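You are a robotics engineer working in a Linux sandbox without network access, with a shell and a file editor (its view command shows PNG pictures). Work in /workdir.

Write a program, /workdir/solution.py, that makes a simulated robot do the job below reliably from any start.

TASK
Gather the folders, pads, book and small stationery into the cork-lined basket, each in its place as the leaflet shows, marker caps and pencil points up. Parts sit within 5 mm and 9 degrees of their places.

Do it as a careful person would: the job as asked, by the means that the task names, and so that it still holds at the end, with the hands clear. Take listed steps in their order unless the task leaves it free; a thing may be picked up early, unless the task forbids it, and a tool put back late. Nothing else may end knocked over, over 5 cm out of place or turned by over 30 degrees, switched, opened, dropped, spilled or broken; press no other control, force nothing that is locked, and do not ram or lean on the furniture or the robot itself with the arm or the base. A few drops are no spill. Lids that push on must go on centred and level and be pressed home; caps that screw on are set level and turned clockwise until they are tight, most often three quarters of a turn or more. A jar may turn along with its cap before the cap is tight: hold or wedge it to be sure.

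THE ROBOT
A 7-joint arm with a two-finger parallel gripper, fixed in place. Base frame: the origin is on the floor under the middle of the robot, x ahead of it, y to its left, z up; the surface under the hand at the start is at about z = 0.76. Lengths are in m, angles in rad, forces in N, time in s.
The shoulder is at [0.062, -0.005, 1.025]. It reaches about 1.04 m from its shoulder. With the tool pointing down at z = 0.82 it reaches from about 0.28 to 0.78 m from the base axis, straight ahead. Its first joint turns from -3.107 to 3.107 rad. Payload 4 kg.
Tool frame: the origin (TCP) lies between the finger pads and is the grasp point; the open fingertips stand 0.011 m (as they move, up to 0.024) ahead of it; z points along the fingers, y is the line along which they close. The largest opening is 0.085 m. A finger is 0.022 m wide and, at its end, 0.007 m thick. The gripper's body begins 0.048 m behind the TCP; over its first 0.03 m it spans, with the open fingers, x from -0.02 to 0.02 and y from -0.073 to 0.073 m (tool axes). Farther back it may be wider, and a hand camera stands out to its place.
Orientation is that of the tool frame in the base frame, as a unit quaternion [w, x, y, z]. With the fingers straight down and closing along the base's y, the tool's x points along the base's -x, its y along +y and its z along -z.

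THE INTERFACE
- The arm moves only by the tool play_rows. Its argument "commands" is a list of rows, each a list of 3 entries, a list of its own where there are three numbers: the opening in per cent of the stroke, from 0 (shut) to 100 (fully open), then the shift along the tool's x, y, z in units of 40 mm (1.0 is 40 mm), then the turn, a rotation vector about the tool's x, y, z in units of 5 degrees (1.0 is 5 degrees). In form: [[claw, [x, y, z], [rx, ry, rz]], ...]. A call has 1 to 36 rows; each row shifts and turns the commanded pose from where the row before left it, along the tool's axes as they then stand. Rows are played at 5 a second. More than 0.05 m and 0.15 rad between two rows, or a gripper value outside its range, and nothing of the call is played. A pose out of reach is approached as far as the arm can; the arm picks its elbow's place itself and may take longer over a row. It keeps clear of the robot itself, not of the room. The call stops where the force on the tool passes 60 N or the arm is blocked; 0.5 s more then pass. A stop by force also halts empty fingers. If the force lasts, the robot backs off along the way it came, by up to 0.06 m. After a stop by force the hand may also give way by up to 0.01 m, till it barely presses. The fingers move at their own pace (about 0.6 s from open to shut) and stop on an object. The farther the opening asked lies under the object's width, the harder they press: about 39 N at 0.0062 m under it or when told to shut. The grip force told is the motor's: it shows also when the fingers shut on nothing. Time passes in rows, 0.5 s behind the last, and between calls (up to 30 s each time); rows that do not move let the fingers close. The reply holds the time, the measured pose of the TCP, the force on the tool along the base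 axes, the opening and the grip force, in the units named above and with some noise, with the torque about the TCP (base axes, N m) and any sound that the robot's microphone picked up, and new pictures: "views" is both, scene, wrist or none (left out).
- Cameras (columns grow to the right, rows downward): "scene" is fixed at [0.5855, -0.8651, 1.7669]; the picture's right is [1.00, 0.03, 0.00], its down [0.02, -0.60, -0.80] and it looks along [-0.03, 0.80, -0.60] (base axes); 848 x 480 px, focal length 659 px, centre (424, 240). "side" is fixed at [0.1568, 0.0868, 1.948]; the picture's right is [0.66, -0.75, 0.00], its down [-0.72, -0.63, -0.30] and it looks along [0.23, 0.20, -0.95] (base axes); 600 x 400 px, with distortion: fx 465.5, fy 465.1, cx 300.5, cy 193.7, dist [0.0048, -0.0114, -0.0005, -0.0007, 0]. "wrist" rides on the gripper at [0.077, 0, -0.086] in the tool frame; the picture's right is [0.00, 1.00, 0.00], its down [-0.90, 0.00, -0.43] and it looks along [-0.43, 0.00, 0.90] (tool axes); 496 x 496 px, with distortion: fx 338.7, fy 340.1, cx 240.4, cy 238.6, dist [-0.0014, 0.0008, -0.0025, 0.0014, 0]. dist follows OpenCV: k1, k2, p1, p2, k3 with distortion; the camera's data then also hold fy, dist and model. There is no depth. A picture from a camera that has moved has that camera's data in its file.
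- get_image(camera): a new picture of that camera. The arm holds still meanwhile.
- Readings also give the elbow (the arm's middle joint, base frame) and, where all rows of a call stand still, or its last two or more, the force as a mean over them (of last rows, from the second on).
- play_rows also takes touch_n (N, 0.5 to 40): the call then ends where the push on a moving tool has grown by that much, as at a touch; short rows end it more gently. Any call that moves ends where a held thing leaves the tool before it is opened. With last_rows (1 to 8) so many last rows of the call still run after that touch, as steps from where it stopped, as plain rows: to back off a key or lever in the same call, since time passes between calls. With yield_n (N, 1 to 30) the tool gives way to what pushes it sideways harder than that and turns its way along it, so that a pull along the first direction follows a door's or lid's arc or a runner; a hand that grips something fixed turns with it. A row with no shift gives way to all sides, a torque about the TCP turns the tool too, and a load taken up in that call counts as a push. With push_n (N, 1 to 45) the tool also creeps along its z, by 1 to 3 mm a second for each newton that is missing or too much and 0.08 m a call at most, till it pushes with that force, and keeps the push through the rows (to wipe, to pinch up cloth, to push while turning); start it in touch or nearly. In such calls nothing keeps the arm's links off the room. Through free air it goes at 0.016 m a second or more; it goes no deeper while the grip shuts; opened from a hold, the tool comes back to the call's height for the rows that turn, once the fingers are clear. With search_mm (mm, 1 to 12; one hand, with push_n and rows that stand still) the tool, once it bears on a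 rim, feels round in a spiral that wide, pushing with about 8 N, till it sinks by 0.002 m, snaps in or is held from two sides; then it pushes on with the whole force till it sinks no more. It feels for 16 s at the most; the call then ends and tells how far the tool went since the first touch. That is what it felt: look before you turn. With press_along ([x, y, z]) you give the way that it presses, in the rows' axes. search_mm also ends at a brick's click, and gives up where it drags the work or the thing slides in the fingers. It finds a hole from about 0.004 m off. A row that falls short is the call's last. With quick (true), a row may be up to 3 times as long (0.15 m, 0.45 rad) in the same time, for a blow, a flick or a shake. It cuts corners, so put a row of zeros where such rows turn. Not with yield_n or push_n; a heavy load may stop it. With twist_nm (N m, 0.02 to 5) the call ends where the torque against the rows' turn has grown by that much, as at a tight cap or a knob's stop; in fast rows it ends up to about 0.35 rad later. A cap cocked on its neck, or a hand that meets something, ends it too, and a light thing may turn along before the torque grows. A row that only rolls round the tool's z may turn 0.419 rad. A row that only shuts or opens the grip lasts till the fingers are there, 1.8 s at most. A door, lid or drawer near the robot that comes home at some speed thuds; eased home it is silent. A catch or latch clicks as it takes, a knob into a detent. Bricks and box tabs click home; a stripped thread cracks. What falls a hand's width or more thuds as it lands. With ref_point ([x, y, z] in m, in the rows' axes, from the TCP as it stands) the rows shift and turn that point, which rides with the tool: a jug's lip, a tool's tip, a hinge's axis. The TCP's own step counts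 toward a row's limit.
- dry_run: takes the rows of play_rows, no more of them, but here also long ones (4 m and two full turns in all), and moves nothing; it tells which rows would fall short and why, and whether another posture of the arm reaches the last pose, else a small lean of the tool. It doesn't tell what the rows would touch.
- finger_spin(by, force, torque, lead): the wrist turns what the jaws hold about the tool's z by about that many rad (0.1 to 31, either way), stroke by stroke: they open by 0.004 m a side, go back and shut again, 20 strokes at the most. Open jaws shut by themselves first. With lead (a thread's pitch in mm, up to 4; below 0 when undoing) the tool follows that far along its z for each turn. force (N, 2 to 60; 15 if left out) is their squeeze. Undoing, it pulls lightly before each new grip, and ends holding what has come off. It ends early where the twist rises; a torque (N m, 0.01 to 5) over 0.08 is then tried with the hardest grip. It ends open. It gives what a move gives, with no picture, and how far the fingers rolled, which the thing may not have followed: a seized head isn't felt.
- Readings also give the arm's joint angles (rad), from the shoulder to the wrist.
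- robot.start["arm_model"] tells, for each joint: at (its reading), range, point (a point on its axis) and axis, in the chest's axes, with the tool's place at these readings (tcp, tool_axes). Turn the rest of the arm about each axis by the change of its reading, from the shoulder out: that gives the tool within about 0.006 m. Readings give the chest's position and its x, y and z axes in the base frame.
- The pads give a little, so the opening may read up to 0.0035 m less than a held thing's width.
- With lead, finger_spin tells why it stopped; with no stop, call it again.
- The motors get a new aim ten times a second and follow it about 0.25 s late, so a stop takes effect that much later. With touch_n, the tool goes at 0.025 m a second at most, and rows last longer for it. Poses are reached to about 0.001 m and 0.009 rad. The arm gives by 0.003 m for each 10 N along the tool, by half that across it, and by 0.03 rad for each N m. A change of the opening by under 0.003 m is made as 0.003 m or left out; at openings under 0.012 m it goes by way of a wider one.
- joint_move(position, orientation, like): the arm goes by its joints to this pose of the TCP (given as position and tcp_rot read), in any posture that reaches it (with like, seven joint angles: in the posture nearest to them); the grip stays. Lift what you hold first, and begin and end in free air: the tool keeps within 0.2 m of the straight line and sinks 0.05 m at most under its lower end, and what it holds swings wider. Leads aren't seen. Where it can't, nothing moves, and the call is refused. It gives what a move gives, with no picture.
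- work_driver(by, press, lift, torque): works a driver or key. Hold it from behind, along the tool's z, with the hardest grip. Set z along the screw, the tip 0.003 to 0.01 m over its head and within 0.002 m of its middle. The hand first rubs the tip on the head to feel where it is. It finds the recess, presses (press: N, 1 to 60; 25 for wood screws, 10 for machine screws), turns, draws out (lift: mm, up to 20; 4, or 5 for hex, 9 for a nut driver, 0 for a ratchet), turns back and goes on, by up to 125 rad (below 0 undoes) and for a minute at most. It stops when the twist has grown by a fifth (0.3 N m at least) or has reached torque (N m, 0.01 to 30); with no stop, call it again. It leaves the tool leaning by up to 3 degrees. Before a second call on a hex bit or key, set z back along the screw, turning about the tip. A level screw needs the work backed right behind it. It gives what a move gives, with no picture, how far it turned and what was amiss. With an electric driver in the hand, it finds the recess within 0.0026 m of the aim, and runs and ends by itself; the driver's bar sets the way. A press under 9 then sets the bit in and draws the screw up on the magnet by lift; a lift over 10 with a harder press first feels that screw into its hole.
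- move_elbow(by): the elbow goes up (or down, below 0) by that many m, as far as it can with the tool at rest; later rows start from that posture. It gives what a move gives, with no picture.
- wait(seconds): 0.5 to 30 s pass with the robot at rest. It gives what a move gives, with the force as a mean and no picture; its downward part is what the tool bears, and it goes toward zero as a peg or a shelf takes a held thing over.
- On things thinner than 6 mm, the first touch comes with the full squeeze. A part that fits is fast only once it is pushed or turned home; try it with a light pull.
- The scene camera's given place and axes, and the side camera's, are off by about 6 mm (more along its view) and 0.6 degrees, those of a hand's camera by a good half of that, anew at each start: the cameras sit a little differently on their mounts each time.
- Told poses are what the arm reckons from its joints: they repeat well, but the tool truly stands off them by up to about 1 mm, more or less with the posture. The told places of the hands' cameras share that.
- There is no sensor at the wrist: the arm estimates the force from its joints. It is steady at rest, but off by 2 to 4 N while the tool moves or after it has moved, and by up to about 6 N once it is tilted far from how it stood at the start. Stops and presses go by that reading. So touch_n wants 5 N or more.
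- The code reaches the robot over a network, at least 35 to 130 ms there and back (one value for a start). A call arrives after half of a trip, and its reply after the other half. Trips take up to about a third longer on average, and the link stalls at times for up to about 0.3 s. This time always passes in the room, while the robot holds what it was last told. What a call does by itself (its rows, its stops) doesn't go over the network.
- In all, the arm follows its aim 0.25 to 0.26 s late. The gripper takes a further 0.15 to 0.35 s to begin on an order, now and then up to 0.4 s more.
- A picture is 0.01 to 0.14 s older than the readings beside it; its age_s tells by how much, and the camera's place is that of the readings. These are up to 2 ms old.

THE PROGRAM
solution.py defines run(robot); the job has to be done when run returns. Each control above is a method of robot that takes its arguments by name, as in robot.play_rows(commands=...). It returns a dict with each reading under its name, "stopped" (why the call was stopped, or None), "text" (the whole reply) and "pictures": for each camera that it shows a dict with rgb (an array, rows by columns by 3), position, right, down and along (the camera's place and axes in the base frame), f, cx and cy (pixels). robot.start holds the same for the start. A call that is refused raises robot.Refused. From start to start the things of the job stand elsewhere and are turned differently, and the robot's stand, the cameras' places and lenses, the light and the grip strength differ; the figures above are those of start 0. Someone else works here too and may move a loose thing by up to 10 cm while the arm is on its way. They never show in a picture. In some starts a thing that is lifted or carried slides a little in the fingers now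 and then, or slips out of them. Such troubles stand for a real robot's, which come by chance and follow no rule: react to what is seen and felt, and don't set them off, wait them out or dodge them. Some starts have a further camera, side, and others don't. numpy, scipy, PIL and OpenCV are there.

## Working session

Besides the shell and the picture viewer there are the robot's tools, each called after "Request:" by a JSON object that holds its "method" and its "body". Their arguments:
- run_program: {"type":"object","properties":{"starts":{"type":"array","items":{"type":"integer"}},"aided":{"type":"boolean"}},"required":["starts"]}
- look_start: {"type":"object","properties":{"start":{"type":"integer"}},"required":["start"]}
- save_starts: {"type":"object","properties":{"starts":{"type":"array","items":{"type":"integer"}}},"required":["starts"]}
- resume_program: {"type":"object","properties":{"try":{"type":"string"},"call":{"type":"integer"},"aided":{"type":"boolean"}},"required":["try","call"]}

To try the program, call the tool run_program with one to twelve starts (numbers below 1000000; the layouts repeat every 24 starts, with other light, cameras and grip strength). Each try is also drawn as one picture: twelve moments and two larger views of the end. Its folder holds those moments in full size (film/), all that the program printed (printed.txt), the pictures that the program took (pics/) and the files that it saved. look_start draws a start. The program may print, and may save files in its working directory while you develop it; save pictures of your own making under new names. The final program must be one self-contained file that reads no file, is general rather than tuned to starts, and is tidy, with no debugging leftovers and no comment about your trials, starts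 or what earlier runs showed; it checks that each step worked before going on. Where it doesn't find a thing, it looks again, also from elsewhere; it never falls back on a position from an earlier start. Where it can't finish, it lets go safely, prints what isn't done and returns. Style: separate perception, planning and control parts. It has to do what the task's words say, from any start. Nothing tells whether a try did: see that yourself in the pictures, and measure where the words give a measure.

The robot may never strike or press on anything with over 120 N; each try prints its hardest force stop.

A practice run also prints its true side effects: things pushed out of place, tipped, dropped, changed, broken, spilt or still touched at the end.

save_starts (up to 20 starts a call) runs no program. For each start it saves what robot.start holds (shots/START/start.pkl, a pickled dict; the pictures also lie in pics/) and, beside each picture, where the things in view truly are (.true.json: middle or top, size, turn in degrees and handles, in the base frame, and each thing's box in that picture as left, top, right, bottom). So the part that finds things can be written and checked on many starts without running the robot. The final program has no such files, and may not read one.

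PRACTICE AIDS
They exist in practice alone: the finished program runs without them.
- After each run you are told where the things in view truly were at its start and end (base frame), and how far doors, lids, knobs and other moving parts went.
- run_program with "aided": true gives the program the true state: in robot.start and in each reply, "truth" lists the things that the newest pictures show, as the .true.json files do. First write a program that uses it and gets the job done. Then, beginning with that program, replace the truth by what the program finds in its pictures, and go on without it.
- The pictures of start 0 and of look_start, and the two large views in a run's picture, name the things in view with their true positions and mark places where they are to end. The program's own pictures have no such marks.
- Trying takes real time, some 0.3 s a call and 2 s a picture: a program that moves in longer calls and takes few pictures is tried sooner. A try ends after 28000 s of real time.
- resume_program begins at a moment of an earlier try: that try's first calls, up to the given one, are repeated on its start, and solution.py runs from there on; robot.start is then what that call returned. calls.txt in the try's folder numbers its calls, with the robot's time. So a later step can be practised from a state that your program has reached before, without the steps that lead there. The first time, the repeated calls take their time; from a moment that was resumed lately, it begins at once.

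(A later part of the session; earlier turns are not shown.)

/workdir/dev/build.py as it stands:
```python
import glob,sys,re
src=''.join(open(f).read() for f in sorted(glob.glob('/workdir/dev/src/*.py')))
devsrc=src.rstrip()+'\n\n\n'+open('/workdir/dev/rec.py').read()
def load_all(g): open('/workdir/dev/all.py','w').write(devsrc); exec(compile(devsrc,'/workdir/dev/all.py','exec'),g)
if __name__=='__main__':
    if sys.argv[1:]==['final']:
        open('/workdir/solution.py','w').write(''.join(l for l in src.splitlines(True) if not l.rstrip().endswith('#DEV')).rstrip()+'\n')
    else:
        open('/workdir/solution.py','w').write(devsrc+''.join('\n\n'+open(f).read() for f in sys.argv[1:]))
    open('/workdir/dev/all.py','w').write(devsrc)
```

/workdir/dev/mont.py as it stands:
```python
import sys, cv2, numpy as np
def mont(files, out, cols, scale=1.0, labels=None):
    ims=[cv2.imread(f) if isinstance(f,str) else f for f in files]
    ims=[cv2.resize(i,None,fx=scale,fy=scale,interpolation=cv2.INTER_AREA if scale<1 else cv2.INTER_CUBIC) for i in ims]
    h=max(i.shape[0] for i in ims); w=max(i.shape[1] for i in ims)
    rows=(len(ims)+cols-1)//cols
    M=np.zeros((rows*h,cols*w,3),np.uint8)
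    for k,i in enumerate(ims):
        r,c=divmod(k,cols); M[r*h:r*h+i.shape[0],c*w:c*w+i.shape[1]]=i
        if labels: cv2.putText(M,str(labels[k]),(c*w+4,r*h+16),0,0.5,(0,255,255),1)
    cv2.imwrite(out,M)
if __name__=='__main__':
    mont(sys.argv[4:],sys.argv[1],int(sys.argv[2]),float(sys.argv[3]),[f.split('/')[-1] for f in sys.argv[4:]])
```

```bash
cd /workdir/dev/src; cat h_handler.py f_control.py
```

```text
class Handler:
    """Takes the parts up and sets them down, checking each step."""

    NEAR = 0.035  # from where the last look is taken before a grasp

    def __init__(self, pilot, scout):
        self.pilot, self.scout = pilot, scout
        self.arm, self.planner, self.scene = pilot.arm, pilot.planner, scout.scene
        self.plan = None

    def fetch(self, part, sure):
        """Takes a part up. When it has only just been found, a poor sight of it is no reason to stop."""
        if part in STAPLERS and self.scene.at[part][2, 2] > 0.9 and not self.scout.orient(part) and not sure:
            raise Trouble("it is not where it was")
        if not any(self.approach(part, sure) for _ in range(3)):
            raise Trouble("it does not stay where it is seen")
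        tool = self.scene.at[part] @ self.plan.take.tool
        if not (self.reach(tool) and self.arm.grip(self.plan.grasp.width)):
            self.arm.set_opening(self.plan.grasp.wide)
            self.arm.glide([tool @ pose(-Z * STAND_OFF)], Arm.GENTLE)
            raise Trouble("the fingers did not get hold of it")
        trace("grip", width=self.arm.opening * 1000, want=self.plan.grasp.width * 1000)  #DEV
        self.pilot.load, self.pilot.hold = part, inverse(self.plan.grasp.tool)
        fault("lift", self, part)  #DEV
        self.arm.glide([shifted(tool, Z * self.plan.take.lift)], Arm.GENTLE)

    def approach(self, part, sure):
        """Brings the open hand close to a part, looking on the way. Tells whether the plan still stands."""
        arm, scene = self.arm, self.scene
        self.plan = plan = self.planner.choose(part, arm.aim, arm.joints, arm.opening)
        if plan is None:
            raise Trouble("there is no way to take it")
        trace("plan", cost=plan.cost, final=plan.spot.final, short=(plan.spot.frame[2, 3] + part.depth) * 1000, lean=np.degrees(np.arccos(min(1, plan.spot.frame[2, 2]))))  #DEV
        stand_off = scene.at[part] @ plan.take.tool @ pose(-Z * STAND_OFF)
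        self.pilot.go(stand_off, plan.grasp.wide)
        for near in (False, True):
            blocked = near and arm.feel([(scene.at[part] @ plan.take.tool @ pose(-Z * self.NEAR), 6 * MM)])
            found = track_part(scene, part, [self.pilot.look()])
            trace("near" if near else "track", fit=found, was=scene.at[part])  #DEV
            seen = found.holds(0.33)
            moved = seen and max(np.divide(gap(found.frame, scene.at[part]), (8 * MM, 8 * DEG))) > 1
            if blocked or (not sure and (not seen or (moved and part.holder))):
                arm.glide([stand_off], Arm.GENTLE)
                raise Trouble("it is not where it was")
            if seen:
                scene.at[part] = found.frame
            if moved:
                arm.glide([stand_off], Arm.GENTLE)
                return False
        arm.glide([scene.at[part] @ plan.take.tool @ pose(-Z * self.NEAR)], Arm.GENTLE)
        return True

    def reach(self, tool):
        """Puts the open fingers round the part, and tells whether they got there."""
        arm, short = self.arm, self.plan.grasp.short
        if arm.feel([(tool, 3 * MM)]):
            return False
        if short:
            arm.feel([(tool @ pose(Z * (short + 4 * MM)), 0.7 * MM)], 6)
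            trace("NOTE reach", beyond=((inverse(tool) @ arm.tool)[2, 3] - short) * 1000)  #DEV
            arm.glide([tool @ pose(Z * min((inverse(tool) @ arm.tool)[2, 3], short + 1.5 * MM))], Arm.CREEP)
        return True

    def hover(self, lowered=0.0):
        return self.planner.hover(self.plan.spot, self.pilot.hold, lowered)

    def deliver(self, part):
        """Takes the held part to the planned spot and lets it go there."""
        if not self.plan.spot.final:
            self.set_down(part)
            return
        hovers = self.bring(part)
        if part.kind == "flat":
            inserted = (hovers and self.insert()) or any(self.square_up(part) and self.insert() for _ in range(3))
        else:
            inserted = hovers and any(self.insert(aside) for aside in self.feelers())
        if not inserted:
            raise Trouble("it does not go into its pocket")
        self.let_go()
        self.scene.put_in(part)

    def bring(self, part):
        """Brings the held part over its pocket, looking out for the basket on the way.

        Tells whether it hangs free there; it does not if it has slid far down in the fingers.
        """
        for sure in (False, True):
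            self.pilot.go_over(self.hover())
            if self.scout.sees_basket() or sure:
                free = self.pilot.lower(self.hover())
                if not free and self.arm.aim[2, 3] > self.hover()[2, 3] + 0.04:
                    raise Trouble("the way down was not free")
                if self.scout.sees_basket() or sure:
                    return free
            trace("NOTE basket doubted")  #DEV
            self.scout.find_basket_again()
            self.choose_spot(part, seatings(part))

    def choose_spot(self, part, spots):
        spot = self.planner.best_spot(self.plan.grasp, spots, self.planner.obstacles(without=[part]))
        if spot is None:
            raise Trouble("there is no way to set it down")
        self.plan.spot = spot

    def feelers(self):
        """Offsets at which to try a pocket; most lie along the pads, where the part may have slid."""
        across = unit(self.hover()[:3, 1] * [1, 1, 0])
        along = np.cross(across, Z)
        steps = [(0, 0), (2, 0), (-2, 0), (0, 1.5), (0, -1.5), (4.5, 0), (-4.5, 0)]
        return [(a * along + b * across) * MM for a, b in steps]

    def insert(self, aside=0 * Z):
        """Lowers the held part into its pocket and tells whether it went in; if not, it is lifted again."""
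        arm, over = self.arm, shifted(self.hover(), aside)
        depth = self.plan.spot.rise - HOVER - 0.3 * MM

        def sunk_by(length):
            return shifted(self.hover(HOVER + length), aside)

        def sunk():
            return ((over - arm.tool) @ self.pilot.hold)[2, 3] - HOVER

        arm.glide([over], Arm.GENTLE)
        fault("insert", self, self.pilot.load)  #DEV
        stopped = arm.feel([(sunk_by(-5 * MM), 3 * MM), (sunk_by(3 * MM), MM), (sunk_by(depth), 2 * MM)])
        if stopped and 8 * MM < sunk() < depth - 3 * MM:
            arm.shift(Z * 1.5 * MM)
            stopped = arm.feel([(sunk_by(depth), 1.5 * MM)])
        trace("insert", aside=aside * 1000, sunk=sunk() * 1000, of=depth * 1000, stopped=stopped)  #DEV
        if stopped and sunk() < max(3 * MM, depth - 0.012):
            arm.glide([over], Arm.GENTLE)
            return False
        return True

    def square_up(self, part):
        """Stands a folder or pad that has slid in the fingers on the cork before its slot, and takes it afresh.

        Tells whether there was room for that.
        """
        arm, pilot = self.arm, self.pilot
        standing = self.scene.at["basket"] @ pose((part.mouth[0], part.mouth[1] - part.mouth[3] / 2 - 8 * MM, 0))
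        plan = next(self.planner.plans(part, standing, sighting_grasps(part, self.plan.grasp), seatings(part)), None)
        if plan is None:
            return False
        tool = standing @ inverse(pilot.hold)
        arm.shift(Z * 0.012)
        arm.glide([shifted(tool, Z * (arm.aim[2, 3] - tool[2, 3]))], Arm.GENTLE)
        arm.feel([(tool, 1.5 * MM)], 2 * TOUCH)
        trace("stand", short=(arm.tool[2, 3] - tool[2, 3]) * 1000)  #DEV
        arm.set_opening(plan.grasp.ajar)
        arm.glide([shifted(tool, Z * 0.5 * MM), standing @ plan.grasp.tool], Arm.GENTLE)
        if not arm.grip(plan.grasp.width):
            raise Trouble("the fingers did not get hold of it")
        pilot.load = None
        slide = slide_of(part, pilot.look(), standing)
        trace("NOTE squared", slide=slide * 1000)  #DEV
        pilot.load, pilot.hold, self.plan = part, inverse(plan.grasp.tool) @ pose(X * slide), plan
        arm.shift(Z * HOVER)
        return True

    def set_down(self, part):
        """Puts the held part down at the planned spot outside the basket."""
        self.pilot.go(self.hover())
        self.arm.feel([(self.hover(self.plan.spot.rise), 1.5 * MM)], 6)
        self.let_go()
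        self.scene.at[part] = self.scene.at["basket"] @ self.plan.spot.frame

    def put_aside(self, part):
        self.choose_spot(part, self.planner.parkings(part))
        self.set_down(part)

    def let_go(self):
        grasp, spot = self.plan.grasp, self.plan.spot
        self.arm.set_opening(grasp.ajar)
        self.pilot.load = self.pilot.hold = None
        self.arm.glide([self.arm.aim @ inverse(spot.withdrawn(grasp, 0)) @ spot.withdrawn(grasp, RETREAT)], Arm.GENTLE)

    def note_drop(self, part):
        """After a slip: notes where the part should have come down, and takes the hand away."""
        scene, fallen = self.scene, self.arm.tool @ self.pilot.hold
        if np.linalg.norm((fallen - scene.at[part])[:2, 3]) > 0.03:
            scene.at[part] = shifted(fallen, Z * (TABLE - Boxes(part.bodies).lowest(fallen)))
        self.let_go()

    def abandon(self, part):
        """Frees the hand of a part that cannot be stowed: on a clear spot, or else straight down."""
        try:
            self.put_aside(part)
        except Trouble:
            if self.arm.holding:
                self.arm.feel([(shifted(self.arm.aim, Z * (TABLE - self.arm.aim[2, 3])), 3 * MM)], 6)
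            if self.pilot.load:
                self.note_drop(part)

    def straighten(self, part):
        """Sets a leaning part upright by drawing its top along under a fingertip."""
        arm, nudge = self.arm, self.planner.nudge(part)
        if nudge is None:
            raise Trouble("there is no way to set it upright")
        touch, back = nudge
        self.pilot.go(shifted(touch, Z * 0.025), NARROW)
        met = arm.feel([(shifted(touch, Z * 7 * MM), 4 * MM), (shifted(touch, -Z * 4 * MM), 0.7 * MM)], 6)
        trace("NOTE nudge", part=part.name, met=met, at=(arm.tool[2, 3] - touch[2, 3]) * 1000)  #DEV
        if met:
            arm.shift(-Z * 2.5 * MM, Arm.CREEP)
        arm.shift(back, Arm.CREEP)
        arm.shift(Z * 8 * MM, Arm.CREEP)
        arm.shift(Z * 0.02)


# ======================================================================================
# Control
# ======================================================================================

TOUCH = 8.0  # newtons


class Trouble(Exception):
    """A step did not go as planned."""


class OutOfReach(Trouble):
    """The arm could not get to a pose."""


class Arm:
    """Moves the tool along poses and keeps the latest readings."""

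    ROWS_A_CALL = 36
    ROW_SHIFT, ROW_TURN = 0.04, 5 * DEG
    STEADY, GENTLE, CREEP = (0.025, 0.075), (0.007, 0.03), (0.0015, 0.01)  # length and angle of a row

    def __init__(self, robot):
        self.robot = robot
        self.kinematics = Kinematics(robot.start)
        self.reading = robot.start
        self.aim = self.tool
        self.claw = 100.0
        self.holding = False

    @property
    def tool(self):
        w, x, y, z = self.reading["tcp_rot"]
        return pose(self.reading["position"], Rotation.from_quat([x, y, z, w]).as_matrix())

    @property
    def joints(self):
        return np.array(self.reading["joint angles"])

    @property
    def opening(self):
        return self.reading["grip_width"]

    def note(self, reading, aim):
        """Takes in the reply to a move. Returns why the arm stopped early, or None."""
        self.reading = reading
        self.aim = self.tool if reading["stopped"] else aim
        if self.holding and (self.opening < 2.5 * MM or "left the tool" in (reading["stopped"] or "")):
            self.holding = False
            raise Trouble("it slipped from the fingers")
        return reading["stopped"]

    def play(self, poses, **options):
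        """Plays one call's worth of poses and a row at rest."""
        rows, last = [], self.aim
        for following in poses + poses[-1:]:
            step = inverse(last) @ following
            rows.append([self.claw, (step[:3, 3] / self.ROW_SHIFT).tolist(), (rotvec(step) / self.ROW_TURN).tolist()])
            last = following
        return self.note(self.robot.play_rows(commands=rows, **options), last)

    def glide(self, path, pace=STEADY):
        """Follows a path through free air, easing in and out."""
        path = [self.aim] + list(path)
        spans = [max(np.divide(gap(a, b), pace)) for a, b in zip(path, path[1:])]
        marks = np.r_[0, np.cumsum(spans)]
        if marks[-1] < 0.01:
            return
        calls = int(np.ceil(marks[-1] / (self.ROWS_A_CALL - 4)))
        share = marks[-1] / calls
        count = int(np.ceil(share)) + 2
        speeds = np.minimum(np.minimum(np.arange(count) + 1, count - np.arange(count)) / 3, 1)
        for call in range(calls):
            poses = []
            for mark in share * (call + np.cumsum(speeds) / speeds.sum()):
                k = min(np.searchsorted(marks, mark, side="right") - 1, len(spans) - 1)
                poses.append(between(path[k], path[k + 1], min(1, (mark - marks[k]) / max(spans[k], 1e-9))))
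            if self.play(poses):
                raise Trouble("the arm was stopped")
            distance, angle = gap(self.tool, self.aim)
            if distance > 6 * MM or angle > 2 * DEG:
                self.aim = self.tool
                raise OutOfReach("the arm fell short of its path")

    def shift(self, by, pace=GENTLE):
        self.glide([shifted(self.aim, by)], pace)

    def feel(self, legs, touch=TOUCH):
        """Follows (pose, row length) legs until the tool meets something, and tells whether it did."""
        poses, batch = [], self.ROWS_A_CALL - 1
        for end, length in legs:
            poses += subdivide(poses[-1] if poses else self.aim, end, length, self.GENTLE[1])
        return any(self.play(poses[first:first + batch], touch_n=touch) for first in range(0, len(poses), batch))

    def swing(self, first, last):
        """Goes from one posture to another by the joints, or along the same way by rows where that is refused."""
        stages = np.linspace(first, last, int(np.abs(last - first)[:6].max() / 0.8) + 2)
        for before, after in zip(stages, stages[1:]):
            target = self.kinematics.forward(after)
            x, y, z, w = Rotation.from_matrix(target[:3, :3]).as_quat()
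            try:
                reply = self.robot.joint_move(position=target[:3, 3].tolist(), orientation=[w, x, y, z], like=after.tolist())
            except self.robot.Refused:
                self.glide([self.kinematics.forward(joints) for joints in np.linspace(before, after, 25)[1:]])
            else:
                if self.note(reply, target):
                    raise Trouble("the arm was stopped")

    def set_opening(self, opening):
        claw = float(np.clip(100 * opening / FULL_OPENING, 0, 100))
        self.holding = False
        if claw != self.claw:
            self.claw = claw
            self.play([self.aim])

    def grip(self, width):
        """Shuts the fingers and tells whether they hold something that wide."""
        self.set_opening(0)
        self.holding = abs(self.opening - width) < min(4.5 * MM, width / 2)
        return self.holding

    def picture(self):
        return self.robot.get_image(camera="wrist")["pictures"]["wrist"]


class Pilot:
    """Takes the hand about the scene along planned ways, and takes the pictures."""

    def __init__(self, arm, planner):
        self.arm, self.planner = arm, planner
        self.mount, self.gains = np.eye(4), (1, 1, 1)
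        self.load = self.hold = None  # the part in the hand, and its pose in the tool frame

    def look(self):
        view = View(self.arm.picture(), self.arm.opening, self.mount, self.gains)
        if self.load:
            view.leave_out([body.grown(2 * MM).at(self.hold) for body in self.load.bodies])
        self.arm.aim = view.tool
        return view

    def ways(self, goal, opening=None):
        openings = (self.arm.opening, self.arm.opening if opening is None else opening)
        return self.planner.routes(self.arm.aim, self.arm.joints, goal, openings, self.load, self.hold)

    def go_over(self, goal, opening=None):
        """Goes to where the way down to a pose begins, and sets the fingers there."""
        for tried in range(4):
            for top, postures in itertools.islice(self.ways(goal, opening), tried, tried + 1):
                try:
                    self.arm.glide([top])
                    for first, last in itertools.pairwise(postures):
                        self.arm.swing(first, last)
                except OutOfReach:
                    trace("NOTE out of reach")  #DEV
                    continue
                if opening is not None:
                    self.arm.set_opening(opening)
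                return
        raise Trouble("there is no free way")

    def lower(self, goal):
        """Goes straight down to a pose and tells whether the way was free; if not, it backs off a little."""
        met = gap(self.arm.aim, goal)[0] > 0.5 * MM and self.arm.feel([(goal, 0.02)], 1.25 * TOUCH)
        if met:
            self.arm.shift(Z * HOVER)
        return not met

    def go(self, goal, opening=None):
        self.go_over(goal, opening)
        if not self.lower(goal):
            raise Trouble("the way down was not free")

    def view_of(self, target, distance, heading=None, tilt=0):
        """A view of a point, as a list that is empty if the arm finds no place to look from."""
        opening = None if self.load else FULL_OPENING
        for tool in itertools.islice(self.planner.outlooks(target, distance, heading, tilt), 6):
            if any(self.ways(tool, opening)):
                self.go(tool, opening)
                return [self.look()]
        return []
```

```bash
cd /workdir/dev/src; cat e_planning.py
```

```text
# ======================================================================================
# Planning
# ======================================================================================

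ROOM = [
    Box.spanning((-1, 2), (-2, 2), (0, TABLE), "table"),
    Box.spanning((-0.02, 0.14), (-0.08, 0.08), (0, 1.12), "robot"),
    *MAST,
]
UNSEEN = Box.spanning((-1, 2), (-2, 2), (0, TABLE + 0.27), "unseen")  # as high as the tallest thing of the job
STAND_OFF = 0.075  # from where a part is looked at before it is grasped
HOVER = 0.012  # of a part's foot over the cork
RETREAT = 0.055
NARROW = 0.0125  # the least opening to which the fingers go directly
BERTH = 0.018  # kept round the hand and its load while the arm swings
COSTLY = 14  # a plan that costs more is worth a detour


@dataclass
class Grasp:
    tool: np.ndarray  # in the part's frame
    width: float
    cost: float
    short: float = 0.0  # how far the hand stops before it, to feel for the surface under the part

    @property
    def wide(self):
        return min(self.width + 0.014, FULL_OPENING)

    @property
    def ajar(self):
        return max(self.width + 0.005, NARROW)


@dataclass
class Take:
    tool: np.ndarray  # in the part's frame, before the fingers close
    lift: float
    cost: float


@dataclass
class Spot:
    frame: np.ndarray  # the part's pose when it is let go, in the basket's frame
    rise: float  # how far above that it is held before it is lowered
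    cost: float
    final: bool = True
    bow: float = 0.0  # how far the hand leans forward above a far spot, to keep the wrist within reach

    def raised(self, height):
        return shifted(self.frame, Z * height) @ turn(X * self.bow * height / self.rise)

    def withdrawn(self, grasp, length):
        """The tool's pose as it backs away from the part."""
        tool = self.frame @ grasp.tool @ pose(-Z * length)
        return pose(tool[:3, 3], rot(X * self.bow * length / RETREAT) @ tool[:3, :3])


@dataclass
class Plan:
    grasp: Grasp
    take: Take
    spot: Spot

    @property
    def cost(self):
        return self.grasp.cost + self.take.cost + self.spot.cost


def by_cost(options):
    return sorted(options, key=lambda option: option.cost)


def cheapest(options, extra_cost):
    """The best of the options once each one's extra cost is added; None if that is infinite for all."""
    best, bound = None, np.inf
    for option in by_cost(options):
        if option.cost >= bound:
            break
        cost = option.cost + extra_cost(option)
        if cost < bound:
            best, bound = replace(option, cost=cost), cost
    return best


def tipped(towards, degrees, start=-Z):
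    return start * np.cos(degrees * DEG) + towards * np.sin(degrees * DEG)


def make_grasp(tip, approach, camera_side, width, cost):
    """The grasp with the fingertips at a point, pointing one way, with the camera towards the given side."""
    across = unit(camera_side - approach * (approach @ camera_side))
    axes = np.array([across, np.cross(approach, across), approach]).T
    return Grasp(pose(tip - approach * fingertip(width), axes), width, cost)


def top_grasp(part, side, tilt, bite, width, cost, offset=0.0):
    approach = tipped(side, tilt)
    return make_grasp(X * offset + Z * (part.size[2] - bite / 2) + approach * bite / 2, approach, side, width, cost)


def flat_grasps(part):
    """By the top edge, if possible above the centre of mass, where gravity does not turn the part."""
    options = itertools.product((1, -1), range(-50, 51, 10), (0.024, 0.018, 0.013), (0, 0.04, -0.04, 0.08, -0.08))
    for side, tilt, bite, offset in options:
        if abs(offset) < part.size[0] / 2 - 0.012:
            cost = abs(tilt - 5) / 15 + (0.024 - bite) * 300 + (side < 0) + abs(offset) * 100
            yield top_grasp(part, side * X, tilt, bite, part.size[1], cost, offset)


def sighting_grasps(part, grasp):
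    """Grasps on a flat part that the hand can slide to from this one, with the camera out beyond the part's end."""
    side, end = np.sign(grasp.tool[0, 0]), part.size[0] / 2
    for tilt, bite in itertools.product(range(-30, 21, 10), (0.024, 0.018, 0.013)):
        centred = top_grasp(part, side * X, tilt, bite, grasp.width, abs(tilt) / 15 + (0.024 - bite) * 200)
        offset = side * (end + 0.03) - (centred.tool @ CAMERA_MOUNT)[0, 3]
        if abs(offset) < end - 0.024:
            yield replace(centred, tool=shifted(centred.tool, X * offset))


def pack_grasps(part):
    """By the blister's sides, in front of the card; or else across blister and card."""
    for side, tilt in itertools.product((-1, 1), range(15, 61, 5)):
        tip = Y * (0.005 - 0.011 * np.cos(tilt * DEG)) + Z * (part.depth + 0.003 + 0.011 * np.sin(tilt * DEG))
        yield make_grasp(tip, tipped(Y, tilt), side * Y, part.bodies[1].size[0], abs(tilt - 30) / 15 + (side > 0))
    for end, side, tilt in itertools.product((-1, 1), (-1, 1), range(5, 66, 10)):
        tip, cost = X * end * 0.012 * min(1, tilt / 45) + Z * 0.042, 3 + abs(tilt - 45) / 25 + (side < 0)
        yield make_grasp(tip, tipped(-end * X, tilt), -side * end * X, part.size[1], cost)


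def pen_grasps(part):
    """Across, with the camera over the end that goes up; on a bare surface with the fingertips alone, either way."""
    for tilt, (along, cost), bite in itertools.product(range(0, 36, 5), ((0.02, 0), (0.059, 2)), (7.5, 4.5)):
        approach = tipped(-Z, tilt, X)
        tip = part.middle + Z * along + approach * bite * MM
        yield make_grasp(tip, approach, Z, part.size[1], cost + abs(tilt - 25) / 10 + (7.5 - bite) * 1.5)
    for end, tilt, along in itertools.product((1, -1), (0, 10, -10, 20, -20), (0.02, 0, -0.02, 0.04, 0.059, -0.059)):
        bite = min(part.size[1] / 2, 4.5 * MM) - 0.011 * abs(np.sin(tilt * DEG))
        tip, cost = part.middle + Z * end * along + X * bite, 7 + abs(tilt) / 10 + abs(along - 0.02) * 20
        yield replace(make_grasp(tip, tipped(-end * Z, tilt, X), end * Z, part.size[1], cost), short=4 * MM)


def small_grasps(part):
    """From above, across the thickness or along the width; at a slant for a part that has fallen over."""
    width, thickness, height = part.size
    ways = [(X, thickness, 0)] + ([(Y, width, 4)] if thickness < width < FULL_OPENING - 0.012 else [])
    for (axis, span, cost), side in itertools.product(ways, (1, -1) if part.turns == 1 else (1,)):
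        for tilt, bite in itertools.product(range(-30, 31, 10), (0.025, 0.02, 0.016, 0.013)):
            if bite >= 0.02 or not cost:
                yield top_grasp(part, side * axis, tilt, bite, span, cost + abs(tilt) / 15 + (0.025 - bite) * 200)
        for tilt, bite in itertools.product((-69, -57, -45, 45, 57, 69), (2 * MM, -2 * MM)):
            approach = tipped(side * axis, tilt)
            tip = Z * (height - 0.014) + approach * bite
            yield make_grasp(tip, approach, side * axis, span, cost + 7 - bite * 500)


def grasps(part):
    """The ways to hold a part that keep it clear of the palm."""
    found = {"flat": flat_grasps, "pack": pack_grasps, "pen": pen_grasps, "small": small_grasps}[part.kind](part)
    bodies = Boxes(part.bodies)
    return [grasp for grasp in found if Boxes(hand_boxes(grasp.width)[12:]).gap_to(bodies, grasp.tool) > 3 * MM]


def spins(part):
    """The turns about its z that leave a part looking the same."""
    return [turn(Z * angle) for angle in np.linspace(0, 2 * np.pi, part.turns or 24, endpoint=False)]


def takes(part, frame, grasp, lift):
    """The ways to get a grasp on a part that rests at a pose.

    The hand may lean sideways a little on a loose part: the part then turns to lie flat between the pads.
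    """
    if not part.turns and frame[2, 2] < 0.9:
        down, rolls = frame[:3, :3].T @ -Z, np.array([0, 10, -10, 20, -20]) * DEG
        tool = turn(Z * np.arctan2(down[1], down[0])) @ grasp.tool @ pose(-Z * grasp.short)
        return [Take(turn(Z * roll) @ tool, lift, abs(roll) * 6) for roll in rolls]
    contact = pose(Z * (fingertip(grasp.width) - 5 * MM))
    rolls = np.array([0, 7, -7, 14, -14] if part.kind == "small" and part.turns else [0]) * DEG
    return [Take(spin @ grasp.tool @ contact @ turn(X * roll) @ inverse(contact), lift, abs(roll) * 20)
            for roll in rolls for spin in spins(part)]


def seatings(part):
    """The spots in its pocket at which a part may be let go: seated, a little short, or leaning forward."""
    found = []
    for short in np.array([0, 2, 4, 6, 9, 12, 15, 18]) * MM:
        if part.depth - short >= (0.005 if part.kind == "small" else 0.02):
            found.append((short * 200, pose(Z * short)))
            if part.kind == "flat":
                found.append((short * 200 + 0.4, pose(Z * short, rot(X * 0.5 * DEG))))
    if part.turns == 1 and part.kind != "flat":
        for lean, sunk in itertools.product(np.arange(4, 25, 2) * DEG, np.array([16, 13, 10, 8, 6.5, 5, 4]) * MM):
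            fits = part.size[1] * np.cos(lean) + sunk * np.tan(lean) < part.mouth[3] - 2 * MM
            if fits and part.depth / 3 < sunk < part.depth:
                foot = Y * sunk * np.tan(lean) / 2 + Z * (part.depth - sunk + part.size[1] / 2 * np.sin(lean))
                found.append((lean / DEG / 6 + (part.depth - sunk) * 300, pose(foot, rot(X * lean))))
    spots = [Spot(part.seat @ end @ spin, HOVER + part.depth - end[2, 3], cost)
             for cost, end in found for spin in spins(part)]
    if part.kind == "flat":
        spots += [replace(spot, cost=spot.cost + bow / 2, bow=bow * DEG) for spot in spots[:6] for bow in (2.5, 5)]
    return spots


class Planner:
    """Chooses grasps and ways that keep the arm, the hand and its load clear of everything known."""

    LIFTS = {"rack": 0.045, "pen rest": 0.03, None: 0.03}

    def __init__(self, kinematics, scene):
        self.kinematics, self.scene = kinematics, scene

    def obstacles(self, without=()):
        return Boxes(ROOM + self.scene.boxes(without) + ([UNSEEN] if self.scene.ground is None else []))

    def follow(self, poses, joints):
        """The joint angles at the end of a path of poses, or None if it leaves the arm's reach."""
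        for tool in poses:
            joints = self.kinematics.solve(tool, joints) if joints is not None else None
        return joints

    def station_cost(self, tools, hand, obstacles):
        """What it costs to go through these poses, for narrow gaps and a strained arm; infinite if impossible."""
        room = Boxes.WIDE
        for tool in tools:
            room = min(room, hand.gap_to(obstacles, tool))
            if room < 0.5 * MM:
                return np.inf
        joints = self.kinematics.posture(tools[0])
        strain = 0
        for tool in tools:
            joints = self.follow([tool], joints)
            if joints is None:
                return np.inf
            room = min(room, self.kinematics.clearance(joints, obstacles) - 0.01)
            strain = max(strain, self.kinematics.strain(joints))
        return np.inf if room < 0.5 * MM else strain + 8 * max(0, 1 - room / (5 * MM)) ** 2

    def best_take(self, part, frame, grasp, lift, obstacles):
        hand = Boxes(hand_boxes(grasp.wide))

        def cost(take):
            tool = frame @ take.tool
            backs = [tool @ pose(-Z * back) for back in (0, 0.02, 0.045, STAND_OFF)]
            return self.station_cost(backs + [shifted(tool, Z * lift / 2), shifted(tool, Z * lift)], hand, obstacles)

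        return cheapest(takes(part, frame, grasp, lift), cost)

    def best_spot(self, grasp, spots, obstacles):
        hand = Boxes(hand_boxes(grasp.ajar))

        def cost(spot):
            tools = [spot.withdrawn(grasp, back) for back in (0, 0.02, RETREAT)]
            tools += [spot.raised(spot.rise / k) @ grasp.tool for k in (2, 1)]
            return self.station_cost(self.scene.at["basket"] @ np.array(tools), hand, obstacles)

        return cheapest(spots, cost)

    def plans(self, part, frame, candidates, spots):
        """Ways to take a part from a pose to one of the spots, the best first."""
        obstacles, found = self.obstacles(without=[part]), []
        lift = self.LIFTS[self.scene.holder(part)]
        for grasp in by_cost(candidates):
            found = by_cost(found)
            while found and found[0].cost <= grasp.cost:
                yield found.pop(0)
            take = self.best_take(part, frame, grasp, lift, obstacles)
            spot = take and self.best_spot(grasp, spots, obstacles)
            if spot:
                found.append(Plan(grasp, take, spot))
        yield from by_cost(found)

    def detours(self, part):
        """Ways to put a part down where it can be taken better than where it is, at the cost of both legs."""
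        if part.kind == "flat" or self.scene.holder(part) == "pen rest":
            return
        obstacles, frame = self.obstacles(without=[part]), self.scene.at[part]
        lift = self.LIFTS[self.scene.holder(part)]
        firsts = [grasp for grasp in by_cost(grasps(part)) if self.best_take(part, frame, grasp, lift, obstacles)]
        seated = [(grasp, self.best_spot(grasp, seatings(part), obstacles)) for grasp in grasps(part)]
        lasts = by_cost(replace(grasp, cost=grasp.cost + spot.cost) for grasp, spot in seated if spot)[:6]
        for parking in self.parkings(part) if firsts else []:
            there = self.scene.at["basket"] @ parking.frame
            onward = ((grasp, self.best_take(part, there, grasp, self.LIFTS[None], obstacles)) for grasp in lasts)
            cost = next((grasp.cost + take.cost for grasp, take in onward if take and take.cost < 2), None)
            if cost is not None:
                yield from itertools.islice(self.plans(part, frame, firsts[:12], [replace(parking, cost=cost)]), 1)

    def parkings(self, part):
        """Spots where a part can be put down: its own place in its holder, or clear ones on the table."""
        scene, to_basket = self.scene, inverse(self.scene.at["basket"])
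        if part.kind in ("flat", "pen"):
            home = to_basket @ scene.at[part.holder] @ part.home
            return [Spot(home @ spin, self.LIFTS[part.holder], 0, final=False) for spin in spins(part)]
        ticks = np.arange(-0.6, 0.6, 0.02)
        points = np.array([(x, y, TABLE) for x in ticks for y in ticks]) + scene.at["basket"][:3, 3] * [1, 1, 0]
        points = points[scene.ground.find_simplex(points[:, :2]) >= 0]
        gaps = Boxes(ROOM[1:] + scene.boxes(without=[part])).distances(points).min(1) - part.size[0] / 2
        chosen = []
        for k in np.argsort(-gaps):
            if gaps[k] > 0.008 and all(np.linalg.norm(points[k] - other) > 0.035 for other in chosen):
                chosen.append(points[k])
        return [Spot(to_basket @ upright(*point, yaw), HOVER, rank / 10, final=False)
                for rank, point in enumerate(chosen[:15]) for yaw in np.arange(0, 360, 30) * DEG]

    def choose(self, part, tool, joints, opening):
        """The best plan for a part that has free ways from where the arm is; None if there is none."""
        frame = self.scene.at[part]

        def first_open(plans):
            for plan in itertools.islice(plans, 40):
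                grasping = frame @ plan.take.tool
                lifted, hold = shifted(grasping, Z * plan.take.lift), inverse(plan.grasp.tool)
                there = self.routes(tool, joints, grasping @ pose(-Z * STAND_OFF), (opening, plan.grasp.wide))
                onward = self.routes(lifted, None, self.hover(plan.spot, hold), (plan.grasp.width,) * 2, part, hold)
                if any(there) and any(onward):
                    return plan
            return None

        direct = first_open(self.plans(part, frame, grasps(part), seatings(part)))
        if direct and direct.cost < COSTLY:
            return direct
        detour = first_open(self.detours(part))
        return detour if detour and (not direct or detour.cost < direct.cost) else direct

    def hover(self, spot, hold, lowered=0.0):
        """The tool's pose with the held part over a spot."""
        return self.scene.at["basket"] @ spot.raised(spot.rise - lowered) @ inverse(hold)

    def nudge(self, part):
        """The tool's pose with one fingertip on a leaning part's top, and the shift that sets the part upright.

        The farther a part leans, the farther its foot has slid the other way, and the top must get over the foot.
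        """
        seat, top = self.scene.seat(part), carry(self.scene.at[part], Z * part.size[2])
        lean = self.scene.lean(part, self.scene.at[part])
        back = -lean - unit(lean) * max(0, np.linalg.norm(lean) - 6 * MM) / 2
        options = []
        for heading, tilt, aside in itertools.product(range(90, 450, 180 if part.kind == "flat" else 45),
                                                      (0, 8, -8, 16, -16, 24, -24), (0, -3, 3, -6, 6, -8, 8)):
            side = seat[:3, :3] @ rot(Z * heading * DEG) @ X
            touch = make_grasp(top, tipped(side, tilt), side, NARROW, abs(tilt) / 8 + abs(aside) / 3)
            options.append(replace(touch, tool=touch.tool @ pose((aside * MM, NARROW / 2 + 3.5 * MM, 0))))
        hand, obstacles = Boxes(hand_boxes(NARROW)), self.obstacles(without=[part])
        best = cheapest(options, lambda option: self.station_cost(
            [shifted(option.tool, by) for by in (-MM * Z, back - MM * Z, back + 0.025 * Z, 0.025 * Z)], hand, obstacles))
        return (best.tool, back) if best else None

    def routes(self, start, joints, goal, openings, part=None, hold=None):
        """Ways to a pose, the lowest first: straight up, across by the joints, straight down.

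        Each is the pose at which to leave off rising, and the postures of the way across, at whose end the
        fingers change from one opening to the other. In the last ways one joint moves before or after the rest.
        """
        if self.follow([start], joints) is None and (eased := self.kinematics.posture(start)) is not None:
            joints = eased
        goal_joints = self.kinematics.posture(goal)
        if joints is None or goal_joints is None:
            return
        load = [body.at(hold) for body in part.bodies] if part else []
        leaving, arriving = (Boxes(hand_boxes(opening) + load) for opening in openings)
        obstacles = self.obstacles(without=[part])
        for height in TABLE + np.array([0, 0.09, 0.13, 0.18, 0.22, 0.245, 0.265, 0.3, 0.36]):
            ends = [list(itertools.islice(self.raised(*end, height, obstacles), 2))
                    for end in ((start, joints, leaving), (goal, goal_joints, arriving))]
            for (top, first), (_, last) in itertools.product(*ends):
                if self.is_free(first, last, leaving, obstacles):
                    yield top, [first, last]
                    break
        for (top, first), (_, last), alone in itertools.product(*ends, np.eye(7, dtype=bool)[[1, 0, 2, 6, 4]]):
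            for corner in (np.where(alone, last, first), np.where(alone, first, last)):
                if self.is_free(first, corner, leaving, obstacles) and self.is_free(corner, last, leaving, obstacles):
                    yield top, [first, corner, last]

    def is_free(self, first, last, moving, obstacles):
        return all(moving.gap_to(obstacles, self.kinematics.forward(joints)) > BERTH
                   and self.kinematics.clearance(joints, obstacles) > BERTH
                   for joints in np.linspace(first, last, int(np.abs(last - first).max() / 0.04) + 2))

    def raised(self, tool, joints, moving, height, obstacles):
        """Poses and joints after rising till all is above a height; drawn in or out, or tipped, where need be."""
        if moving.lowest(tool) >= height:
            yield tool, joints
            return
        least = min(moving.gap_to(obstacles, tool) - 0.5 * MM, 3 * MM)
        inwards = unit((self.kinematics.shoulder - tool[:3, 3]) * [1, 1, 0])
        edgewise = unit(np.cross(tool[:3, 1], Z))
        edgewise *= np.sign(edgewise @ inwards)
        reaches = (0.05, 0.1, 0.15, 0.22, 0.3) if self.kinematics.stretch(tool) > 0.45 else (-0.06, -0.12)
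        pulls = [0 * Z] + [way * reach for reach in reaches for way in (inwards, edgewise)]
        for tip, pull in itertools.product(np.array([0, 12, 24]) * DEG, pulls):
            top = pose(tool[:3, 3] + pull, rot(np.cross(Z, edgewise) * tip) @ tool[:3, :3])
            top = shifted(top, Z * (height - moving.lowest(top)))
            if self.kinematics.stretch(top) < max(0.72, self.kinematics.stretch(tool)):
                path = subdivide(tool, top, 0.02, 0.1)
                if moving.gap_to(obstacles, top) > BERTH and all(moving.gap_to(obstacles, step) > least for step in path):
                    last = self.follow(path, joints)
                    if last is not None:
                        yield top, last

    def outlooks(self, target, distance, heading=None, tilt=0):
        """Tool poses from which the camera looks at a point, the nearest to what was asked first."""
        heading = np.arctan2(target[1], target[0]) if heading is None else heading
        options = itertools.product((1, 1.2, 0.85, 1.45), (0, -12, 12, -25, -38), (0, 30, -30, 70, -70))
        hand, obstacles = Boxes(hand_boxes(FULL_OPENING)), self.obstacles()
        for scale, more, aside in sorted(options, key=lambda o: abs(o[0] - 1) * 4 + abs(o[1]) / 15 + abs(o[2]) / 40):
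            side = rot(Z * (heading + aside * DEG)) @ X
            along, right = tipped(-side, tilt + more), np.cross(side, Z)
            camera = pose(target - along * distance * scale, np.array([right, np.cross(along, right), along]).T)
            tool = camera @ inverse(CAMERA_MOUNT)
            if hand.gap_to(obstacles, tool) > 0.02 and self.kinematics.posture(tool) is not None:
                yield tool
```

```bash
cd /workdir; sed -n 1,140p runs/014_start32/trace.txt | cut -c1-200 | awk '$1>=18 && $1<=165' | head -80; grep -h orient runs/014_*/trace.txt | cut -c1-140
```

```text
  18 REFUSED why it found no way there; nothing moved
  28 rack sup 0.62 n 741
  28 pen rest sup 0.87 n 716
  28 leaflet sup 0.90 n 216
  28 yellow stapler sup 0.85 n 61
  28 red stapler sup 0.77 n 114
  28 teal charger sup 0.74 n 53
  28 grey charger sup 0.60 n 71
  28 glue stick sup 0.55 n 107
  28 pink cube sup 0.72 n 103
  28 staple box sup 0.69 n 62
  28 ==== left pencil t=59 wall 72 cpu 8
  28 plan cost 2.1 final True short 0.0 lean 0.0
  31 track sup 0.90 n 114 d -0.0 0.5 0.6 r -0.1 0.0 0.0
  33 near sup 0.85 n 126 d 0.0 -0.1 0.1 r 0.0 -0.0 -0.0
  36 grip width 7.1 want 7.4
  36 NOTE fault lift
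  42 TROUBLE why it slipped from the fingers
  43 ==== left pencil t=90 wall 100 cpu 10
  50 left pencil sup 0.85 n 19 d 1.3 -161.9 180.5 r -38.6 38.7 84.2
  52 left pencil sup 0.83 n 98 d -8.1 -158.8 175.8 r -38.6 39.0 84.1
  52 plan cost 8.0 final True short 2.0 lean 0.0
  56 track sup 0.94 n 83 d 0.6 -0.0 -6.7 r -0.0 -0.0 0.0
  58 near sup 0.89 n 98 d 0.1 0.0 -3.0 r -0.0 -0.0 0.0
  61 NOTE reach beyond 4.4
  63 grip width 6.8 want 7.4
  70 basket sup 0.00 n 0 d 0.0 0.0 0.0 r 0.0 0.0 0.0
  72 basket sup 0.00 n 0 d 0.0 0.0 0.0 r 0.0 0.0 0.0
  74 STOP call play_rows why stopped in row 16: the force on the tool changed by as much as was ask force -4.1 1.0 3.2
  74 insert aside -0.0 0.0 0.0 sunk 4.5 of 41.2 stopped True
  77 STOP call play_rows why stopped in row 15: the force on the tool changed by as much as was ask force -4.4 0.3 5.1
  77 insert aside -1.9 0.5 0.0 sunk 4.6 of 41.2 stopped True
  80 STOP call play_rows why stopped in row 15: the force on the tool changed by as much as was ask force -3.2 0.4 4.2
  80 insert aside 1.9 -0.5 -0.0 sunk 4.8 of 41.2 stopped True
  83 STOP call play_rows why stopped in row 15: the force on the tool changed by as much as was ask force -3.9 -0.8 5.0
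  83 insert aside -0.4 -1.4 0.0 sunk 4.9 of 41.2 stopped True
  86 STOP call play_rows why stopped in row 16: the force on the tool changed by as much as was ask force -3.7 -1.0 2.8
  86 insert aside 0.4 1.4 0.0 sunk 4.9 of 41.2 stopped True
  89 STOP call play_rows why stopped in row 16: the force on the tool changed by as much as was ask force -3.1 -0.9 3.3
  89 insert aside -4.3 1.2 0.0 sunk 4.5 of 41.2 stopped True
  92 insert aside 4.3 -1.2 -0.0 sunk 40.9 of 41.2 stopped False
  95 seated sup 0.80 n 89 part left pencil lean -4.7 0.9 -0.0
  95 ==== right pencil t=210 wall 227 cpu 16
  95 plan cost 3.3 final True short 2.0 lean 0.0
 104 track sup 0.05 n 112 d -0.0 1.5 -17.4 r 1.3 -0.0 -0.0
 105 TROUBLE why it is not where it was
 106 ==== right pencil t=241 wall 253 cpu 17
 111 pen rest sup 0.67 n 648 d -0.1 -2.6 -0.0 r -0.0 0.0 0.3
 111 right pencil sup 0.03 n 155 d -0.0 0.2 17.2 r 1.1 -0.0 -0.0
 111 right pencil sup 0.66 n 88 d -11.4 168.9 2.1 r 48.3 -40.0 83.8
 111 plan cost 21.1 final True short 2.0 lean 0.0
 115 track sup 0.59 n 78 d -6.5 -0.8 -7.3 r -0.0 2.5 -0.2
 116 TROUBLE why there is no way to take it
 117 ==== right pencil t=270 wall 314 cpu 45
 123 right pencil sup 0.62 n 125 d 7.8 10.6 16.3 r 4.9 -3.6 1.3
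 123 plan cost 19.6 final True short 0.0 lean 0.0
 127 track sup 0.60 n 91 d -0.1 -0.2 -0.9 r -0.0 -0.6 0.1
 129 near sup 0.44 n 97 d 2.9 0.1 0.5 r -0.0 -1.0 0.2
 132 STOP call play_rows why stopped in row 13: the force on the tool changed by as much as was ask force 0.9 -0.3 -0.5
 132 NOTE reach beyond -0.7
 134 grip width 8.1 want 7.4
 134 NOTE fault lift
 143 TROUBLE why it slipped from the fingers
 144 ==== right pencil t=350 wall 394 cpu 60
 154 right pencil sup 0.80 n 154 d 79.3 -38.6 -36.0 r -10.2 -18.2 1.4
 154 TROUBLE why there is no way to take it
 155 ==== right pencil t=370 wall 426 cpu 70
 161 right pencil sup 0.77 n 150 d 0.5 -0.0 -0.2 r -0.0 -0.1 -0.0
 161 TROUBLE why there is no way to take it
 162 ==== red marker t=388 wall 449 cpu 79
 162 plan cost 3.3 final True short 0.0 lean 0.0
 165 track sup 0.09 n 112 d -0.0 -8.8 -8.1 r -4.0 -0.0 -0.0
 184 orient sup 0.76 n 64 d -0.6 -0.2 -0.4 r -0.0 -0.0 -179.8 other 0.6
 207 orient sup 0.90 n 64 d 0.5 -0.3 -0.2 r 0.0 -0.0 -0.6 other 0.6
 232 orient sup 0.92 n 79 d -0.8 0.5 -0.3 r -0.0 0.0 1.1 other 0.6
 194 orient sup 0.82 n 62 d 0.3 -0.9 -0.3 r -0.0 -0.0 -0.4 other 0.5
 218 orient sup 0.91 n 62 d 0.1 -1.1 -0.3 r -0.0 -0.0 -0.2 other 0.6
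 242 orient sup 0.92 n 77 d 0.2 -1.4 -0.2 r -0.0 -0.0 -0.3 other 0.5
 190 orient sup 0.82 n 77 d 0.9 2.0 0.4 r -0.0 0.0 -0.7 other 0.5
 214 orient sup 0.73 n 64 d 1.6 2.3 0.2 r -0.0 -0.0 0.3 other 0.5
 239 orient sup 0.81 n 79 d 0.7 1.2 0.5 r 0.0 -0.0 -179.7 other 0.6
 235 orient sup 0.80 n 64 d 0.6 -1.4 -0.4 r 0.0 -0.0 0.2 other 0.5
 301 orient sup 0.84 n 64 d 2.4 -0.1 -0.4 r -0.0 -0.0 0.5 other 0.5
 325 orient sup 0.92 n 78 d -0.3 1.6 -0.1 r 0.0 -0.0 0.1 other 0.5
 182 orient sup 0.88 n 63 d 0.1 -1.7 0.3 r -0.0 0.0 -180.0 other 0.5
 223 orient sup 0.85 n 63 d 0.3 -1.9 0.3 r 0.0 0.0 -0.1 other 0.6
 175 orient sup 0.92 n 62 d 1.3 0.8 0.1 r 0.0 0.0 -1.7 other 0.5
 198 orient sup 0.65 n 63 d 0.8 -1.3 0.0 r -0.0 0.0 -0.6 other 0.6
 202 orient sup 0.69 n 124 d 0.9 -0.9 0.3 r -0.0 -0.0 -0.7 other 0.5
 229 orient sup 0.87 n 78 d -0.1 0.5 -0.2 r -0.0 -0.0 -0.8 other 0.6
```

```bash
cd /workdir/dev; cat env.py; cat show.py; cat faults.py; cat rec.py
```

```text
import sys,pickle,json,time; sys.path.insert(0,'/workdir/dev')
import build; build.load_all(globals())
from geo import load,bgr,start
from mont import mont
np.set_printoptions(suppress=True,precision=4,linewidth=170)
def rec(run): return pickle.load(open(f'/workdir/runs/{run}/rec.pkl','rb'))
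def campose(c): return pose(c['position'],Rotation.from_matrix(np.array([c['right'],c['down'],c['along']]).T).as_matrix())
def toolpose(o):
    w,x,y,z=o['tcp_rot'];return pose(o['position'],Rotation.from_quat([x,y,z,w]).as_matrix())
def pics(run):
    out=[];last=None
    for n,k,o in rec(run):
        if 'position' in o: last=o
        if n!='start' and 'wrist' in (o.get('pictures') or {}): out.append((o['pictures']['wrist'],last))
    return out
PART={p.name:p for p in STEPS}
def overlay(v,items,k=2,hiders=(),box=None,edges=True):
    im=cv2.resize(np.uint8(255*np.clip(v.rgb[:,:,::-1]/255,0,1)**0.8),None,fx=k,fy=k,interpolation=cv2.INTER_CUBIC)
    for sh,fr in items:
        o=visible_outline(v,sh,fr,hiders)
        if not len(o.points): continue
        for x,y in v.project(carry(fr,o.points)): cv2.circle(im,(int(round((x+.5)*k-.5)),int(round((y+.5)*k-.5))),1,(255,0,255),-1)
    if box is not None:
        x,y=np.clip(v.project(np.array(box[0])),box[1],496-box[1]).astype(int)*k;r=box[1]*k;im=im[y-r:y+r,x-r:x+r]
    return im
def truth(run):
    t=rec(run)[0][2]['truth']; return t['things'] if isinstance(t,dict) else t
def worst(hand,boxes,tool):
    r=[(Boxes([h]).gap_to(Boxes([b]),tool),h.name,b.name) for b in boxes if Boxes(hand).gap_to(Boxes([b]),tool)<0.03 for h in hand]
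    g=min(r) if r else (.03,'','');return '%.1f %s/%s'%(g[0]*1000,g[1],g[2])
def scene_upto(s,name):
    S=pickle.load(open('/workdir/dev/scenes.pkl','rb'));k=Kinematics(start(s));sc=Scene();sc.at={PART.get(n,n):f for n,f in S[s].items()};P=Planner(k,sc);P.surveyed=True
    for p in STEPS:
        if p.name==name: return k,sc,P,p
        sc.at[p]=sc.seat(p);sc.placed.add(p)
import glob,os
def rundir(r): return sorted(glob.glob(f'/workdir/runs/{r}*'))[0] if not os.path.isdir(f'/workdir/runs/{r}') else f'/workdir/runs/{r}'
class Run:
    def __init__(s,r):
        s.d=rundir(r);s.log=pickle.load(open(s.d+'/rec.pkl','rb'));s.snap=pickle.load(open(s.d+'/snap.pkl','rb'));s.marks=sorted(k for k in s.snap if isinstance(k,int))
    def state(s,n): return s.snap[max([m for m in s.marks if m<n] or s.marks[:1])]
    def part(s,n): return PART.get(s.state(n)['label'][5:])
    def scene(s,n):
        st=s.state(n);sc=Scene();sc.at={PART.get(k,k):v for k,v in st['at'].items()};sc.placed={PART[k] for k in st['placed']};return sc
    def reading(s,n): return next(o for _,_,o in s.log[n::-1] if 'grip_width' in o)
    def picture(s,n,cam='wrist'):
        p=dict(s.log[n][2]['pictures'][cam]);p['rgb']=cv2.imdecode(p['rgb'],1);return p
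    def view(s,n):
        st=s.state(n) if s.marks else dict(mount=np.eye(4),gains=(1,1,1));return View(s.picture(n),s.reading(n)['grip_width'],st['mount'],st['gains'])
    def fits(s,n): return {k[1]:v for k,v in s.snap.items() if isinstance(k,tuple) and k[0]==n}
    def shots(s): return [i for i,(n,k,o) in enumerate(s.log) if n=='get_image']
    def planner(s,n):  # ground set below
        P=Planner(Kinematics(s.log[0][2]),s.scene(n));P.scene.ground=Delaunay([f[:2,3] for f in s.snap[s.marks[0]]["at"].values()]);return P
def things(o):
    t=o.get('truth') or [];return t['things'] if isinstance(t,dict) else t
def nearest(o,point):
    T=things(o)
    return min(T,key=lambda t:np.linalg.norm(np.array(t['centre'])-point)) if T else None
from env import *
# show.py run n[:x,y,r] ... : pictures with the traced fits
R=Run(sys.argv[1]);ims=[]
for a in sys.argv[2:]:
    bare=a.endswith('b');a=a.rstrip('b')
    n=int(a.split(':')[0]);n=min(R.shots(),key=lambda m:abs(m-n));v=R.view(n);p=R.part(n)
    items=[] if bare else [(BASKET if l=='basket' else PART[l].shape if l in PART else p.shape,f[0]) for l,f in R.fits(n).items() if l in PART or l in('basket','held','track','seated')]
    if ':' in a:
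        x,y,r=map(int,a.split(':')[1].split(','));k=int(np.ceil(248/r));im=overlay(v,items,k)[max(0,y-r)*k:(y+r)*k,max(0,x-r)*k:(x+r)*k];im=cv2.resize(im,(496,496),interpolation=cv2.INTER_AREA)
    else: im=overlay(v,items,1)
    im=np.ascontiguousarray(im);cv2.putText(im,str(n),(4,16),0,.6,(0,255,255),2);ims.append(im)
mont(ims,'/workdir/dev/a.png',min(3,len(ims)),1.0 if len(ims)<=6 else 0.85)
def _drop(height):
    def f(h,part):
        arm,sc=h.arm,h.scene;r=np.random.default_rng(int(abs(arm.reading['time'])*10));U=r.uniform
        tool=arm.aim;arm.glide([shifted(tool,Z*.03)],Arm.GENTLE);ob=Boxes(ROOM[1:]+sc.boxes([part]));now=sc.at[part];c0=carry(now,part.middle)
        for _ in range(3000):
            c=c0+r.normal(0,.09,3);c[2]=c0[2];f=pose(c)@turn(Z*U(-1.5,1.5))@pose(-c0)@now
            f=shifted(f,Z*(TABLE-Boxes(part.bodies).lowest(f)))
            goal=shifted(f,Z*height)@inverse(h.pilot.hold)
            if Boxes(part.bodies).gap_to(ob,f)>.02 and sc.ground.find_simplex(c[:2])>=0 and h.planner.station_cost([goal],Boxes(hand_boxes(.06)),h.planner.obstacles([part]))<2 and any(h.pilot.ways(goal)): break
        h.pilot.go(goal);arm.set_opening(h.plan.grasp.wide);arm.set_opening(0)
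        raise Trouble('it slipped from the fingers')
    return f
for _n,_h in [('left pencil',.08),('right pencil',.12),('red marker',.1),('yellow stapler',.06),('teal charger',.08),('glue stick',.08),('staple box',.06)]: FAULTS['lift',_n]=[_drop(_h)]
def _run(self):
    self.explore();todo=[p for p in STEPS if p.name in('left pencil','right pencil','red marker','yellow stapler','red stapler','teal charger','glue stick','staple box')]
    self.ATTEMPTS=5
    for part in todo: self.stow(part)
    self.review(todo,self.scout.overview());trace("==== end", job=self)
Job.run=_run
Job.report=lambda self:print({p.name:str(t) for p,t in self.troubles.items()})
import pickle as _pickle, time as _time, copy as _copy, traceback as _tb
_T0=_time.time();_LOG=[];_LINES=[];_SNAP={}
class Recorder:
    def __init__(s,r): s._r=r; s.start=r.start; s.Refused=r.Refused; _LOG.clear();_LINES.clear();_SNAP.clear();_LOG.append(('start',{},s.strip(r.start)))
    def strip(s,o):
        o=dict(o)
        if o.get('pictures'): o['pictures']={k:dict(v,rgb=cv2.imencode('.png',np.asarray(v['rgb']))[1]) for k,v in o['pictures'].items()}
        return o
    def __getattr__(s,n):
        f=getattr(s._r,n)
        def g(**k):
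            try: o=f(**k)
            except s.Refused as e: _LOG.append((n,k,{'refused':str(e)}));trace('REFUSED',why=str(e));raise
            _LOG.append((n,k,s.strip(o)))
            if o.get('stopped'): trace('STOP',call=n,why=o['stopped'][:70],force=np.array(o['wrist_force']))
            return o
        return g
    def save(s):
        _pickle.dump(_LOG,open('rec.pkl','wb'));_pickle.dump(_SNAP,open('snap.pkl','wb'));open('trace.txt','w').write('\n'.join(_LINES)+'\n')
def _nm(k): return k if isinstance(k,str) else k.name
def trace(label,job=None,fit=None,was=None,**kw):
    n=len(_LOG)-1;t='%4d %s'%(n,label)
    if job is not None:
        _SNAP[n]=dict(at={_nm(k):v.copy() for k,v in job.scene.at.items()},placed=[p.name for p in job.scene.placed],mount=job.pilot.mount,gains=job.pilot.gains,claw=job.arm.claw,label=label)
        t+=' t=%.0f wall %.0f cpu %.0f'%(job.arm.reading['time'],_time.time()-_T0,_time.process_time())
    if fit is not None:
        _SNAP[(n,label)]=(fit.frame,was)
        t+=' sup %.2f n %d'%(fit.support,fit.count)
        if was is not None:
            d=inverse(was)@fit.frame;t+=' d %s r %s'%(' '.join('%.1f'%x for x in d[:3,3]*1000),' '.join('%.1f'%x for x in np.degrees(rotvec(d))))
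    for k,v in kw.items(): t+=' %s %s'%(k,' '.join('%.1f'%x for x in np.ravel(v)) if isinstance(v,(float,np.ndarray)) else str(v)[:70])
    _LINES.append(t)

FAULTS={}
def fault(where,h,part):
    f=FAULTS.get((where,part.name))
    if f: FAULTS[where,part.name]=f[1:];trace('NOTE fault '+where);f[0](h,part)
```

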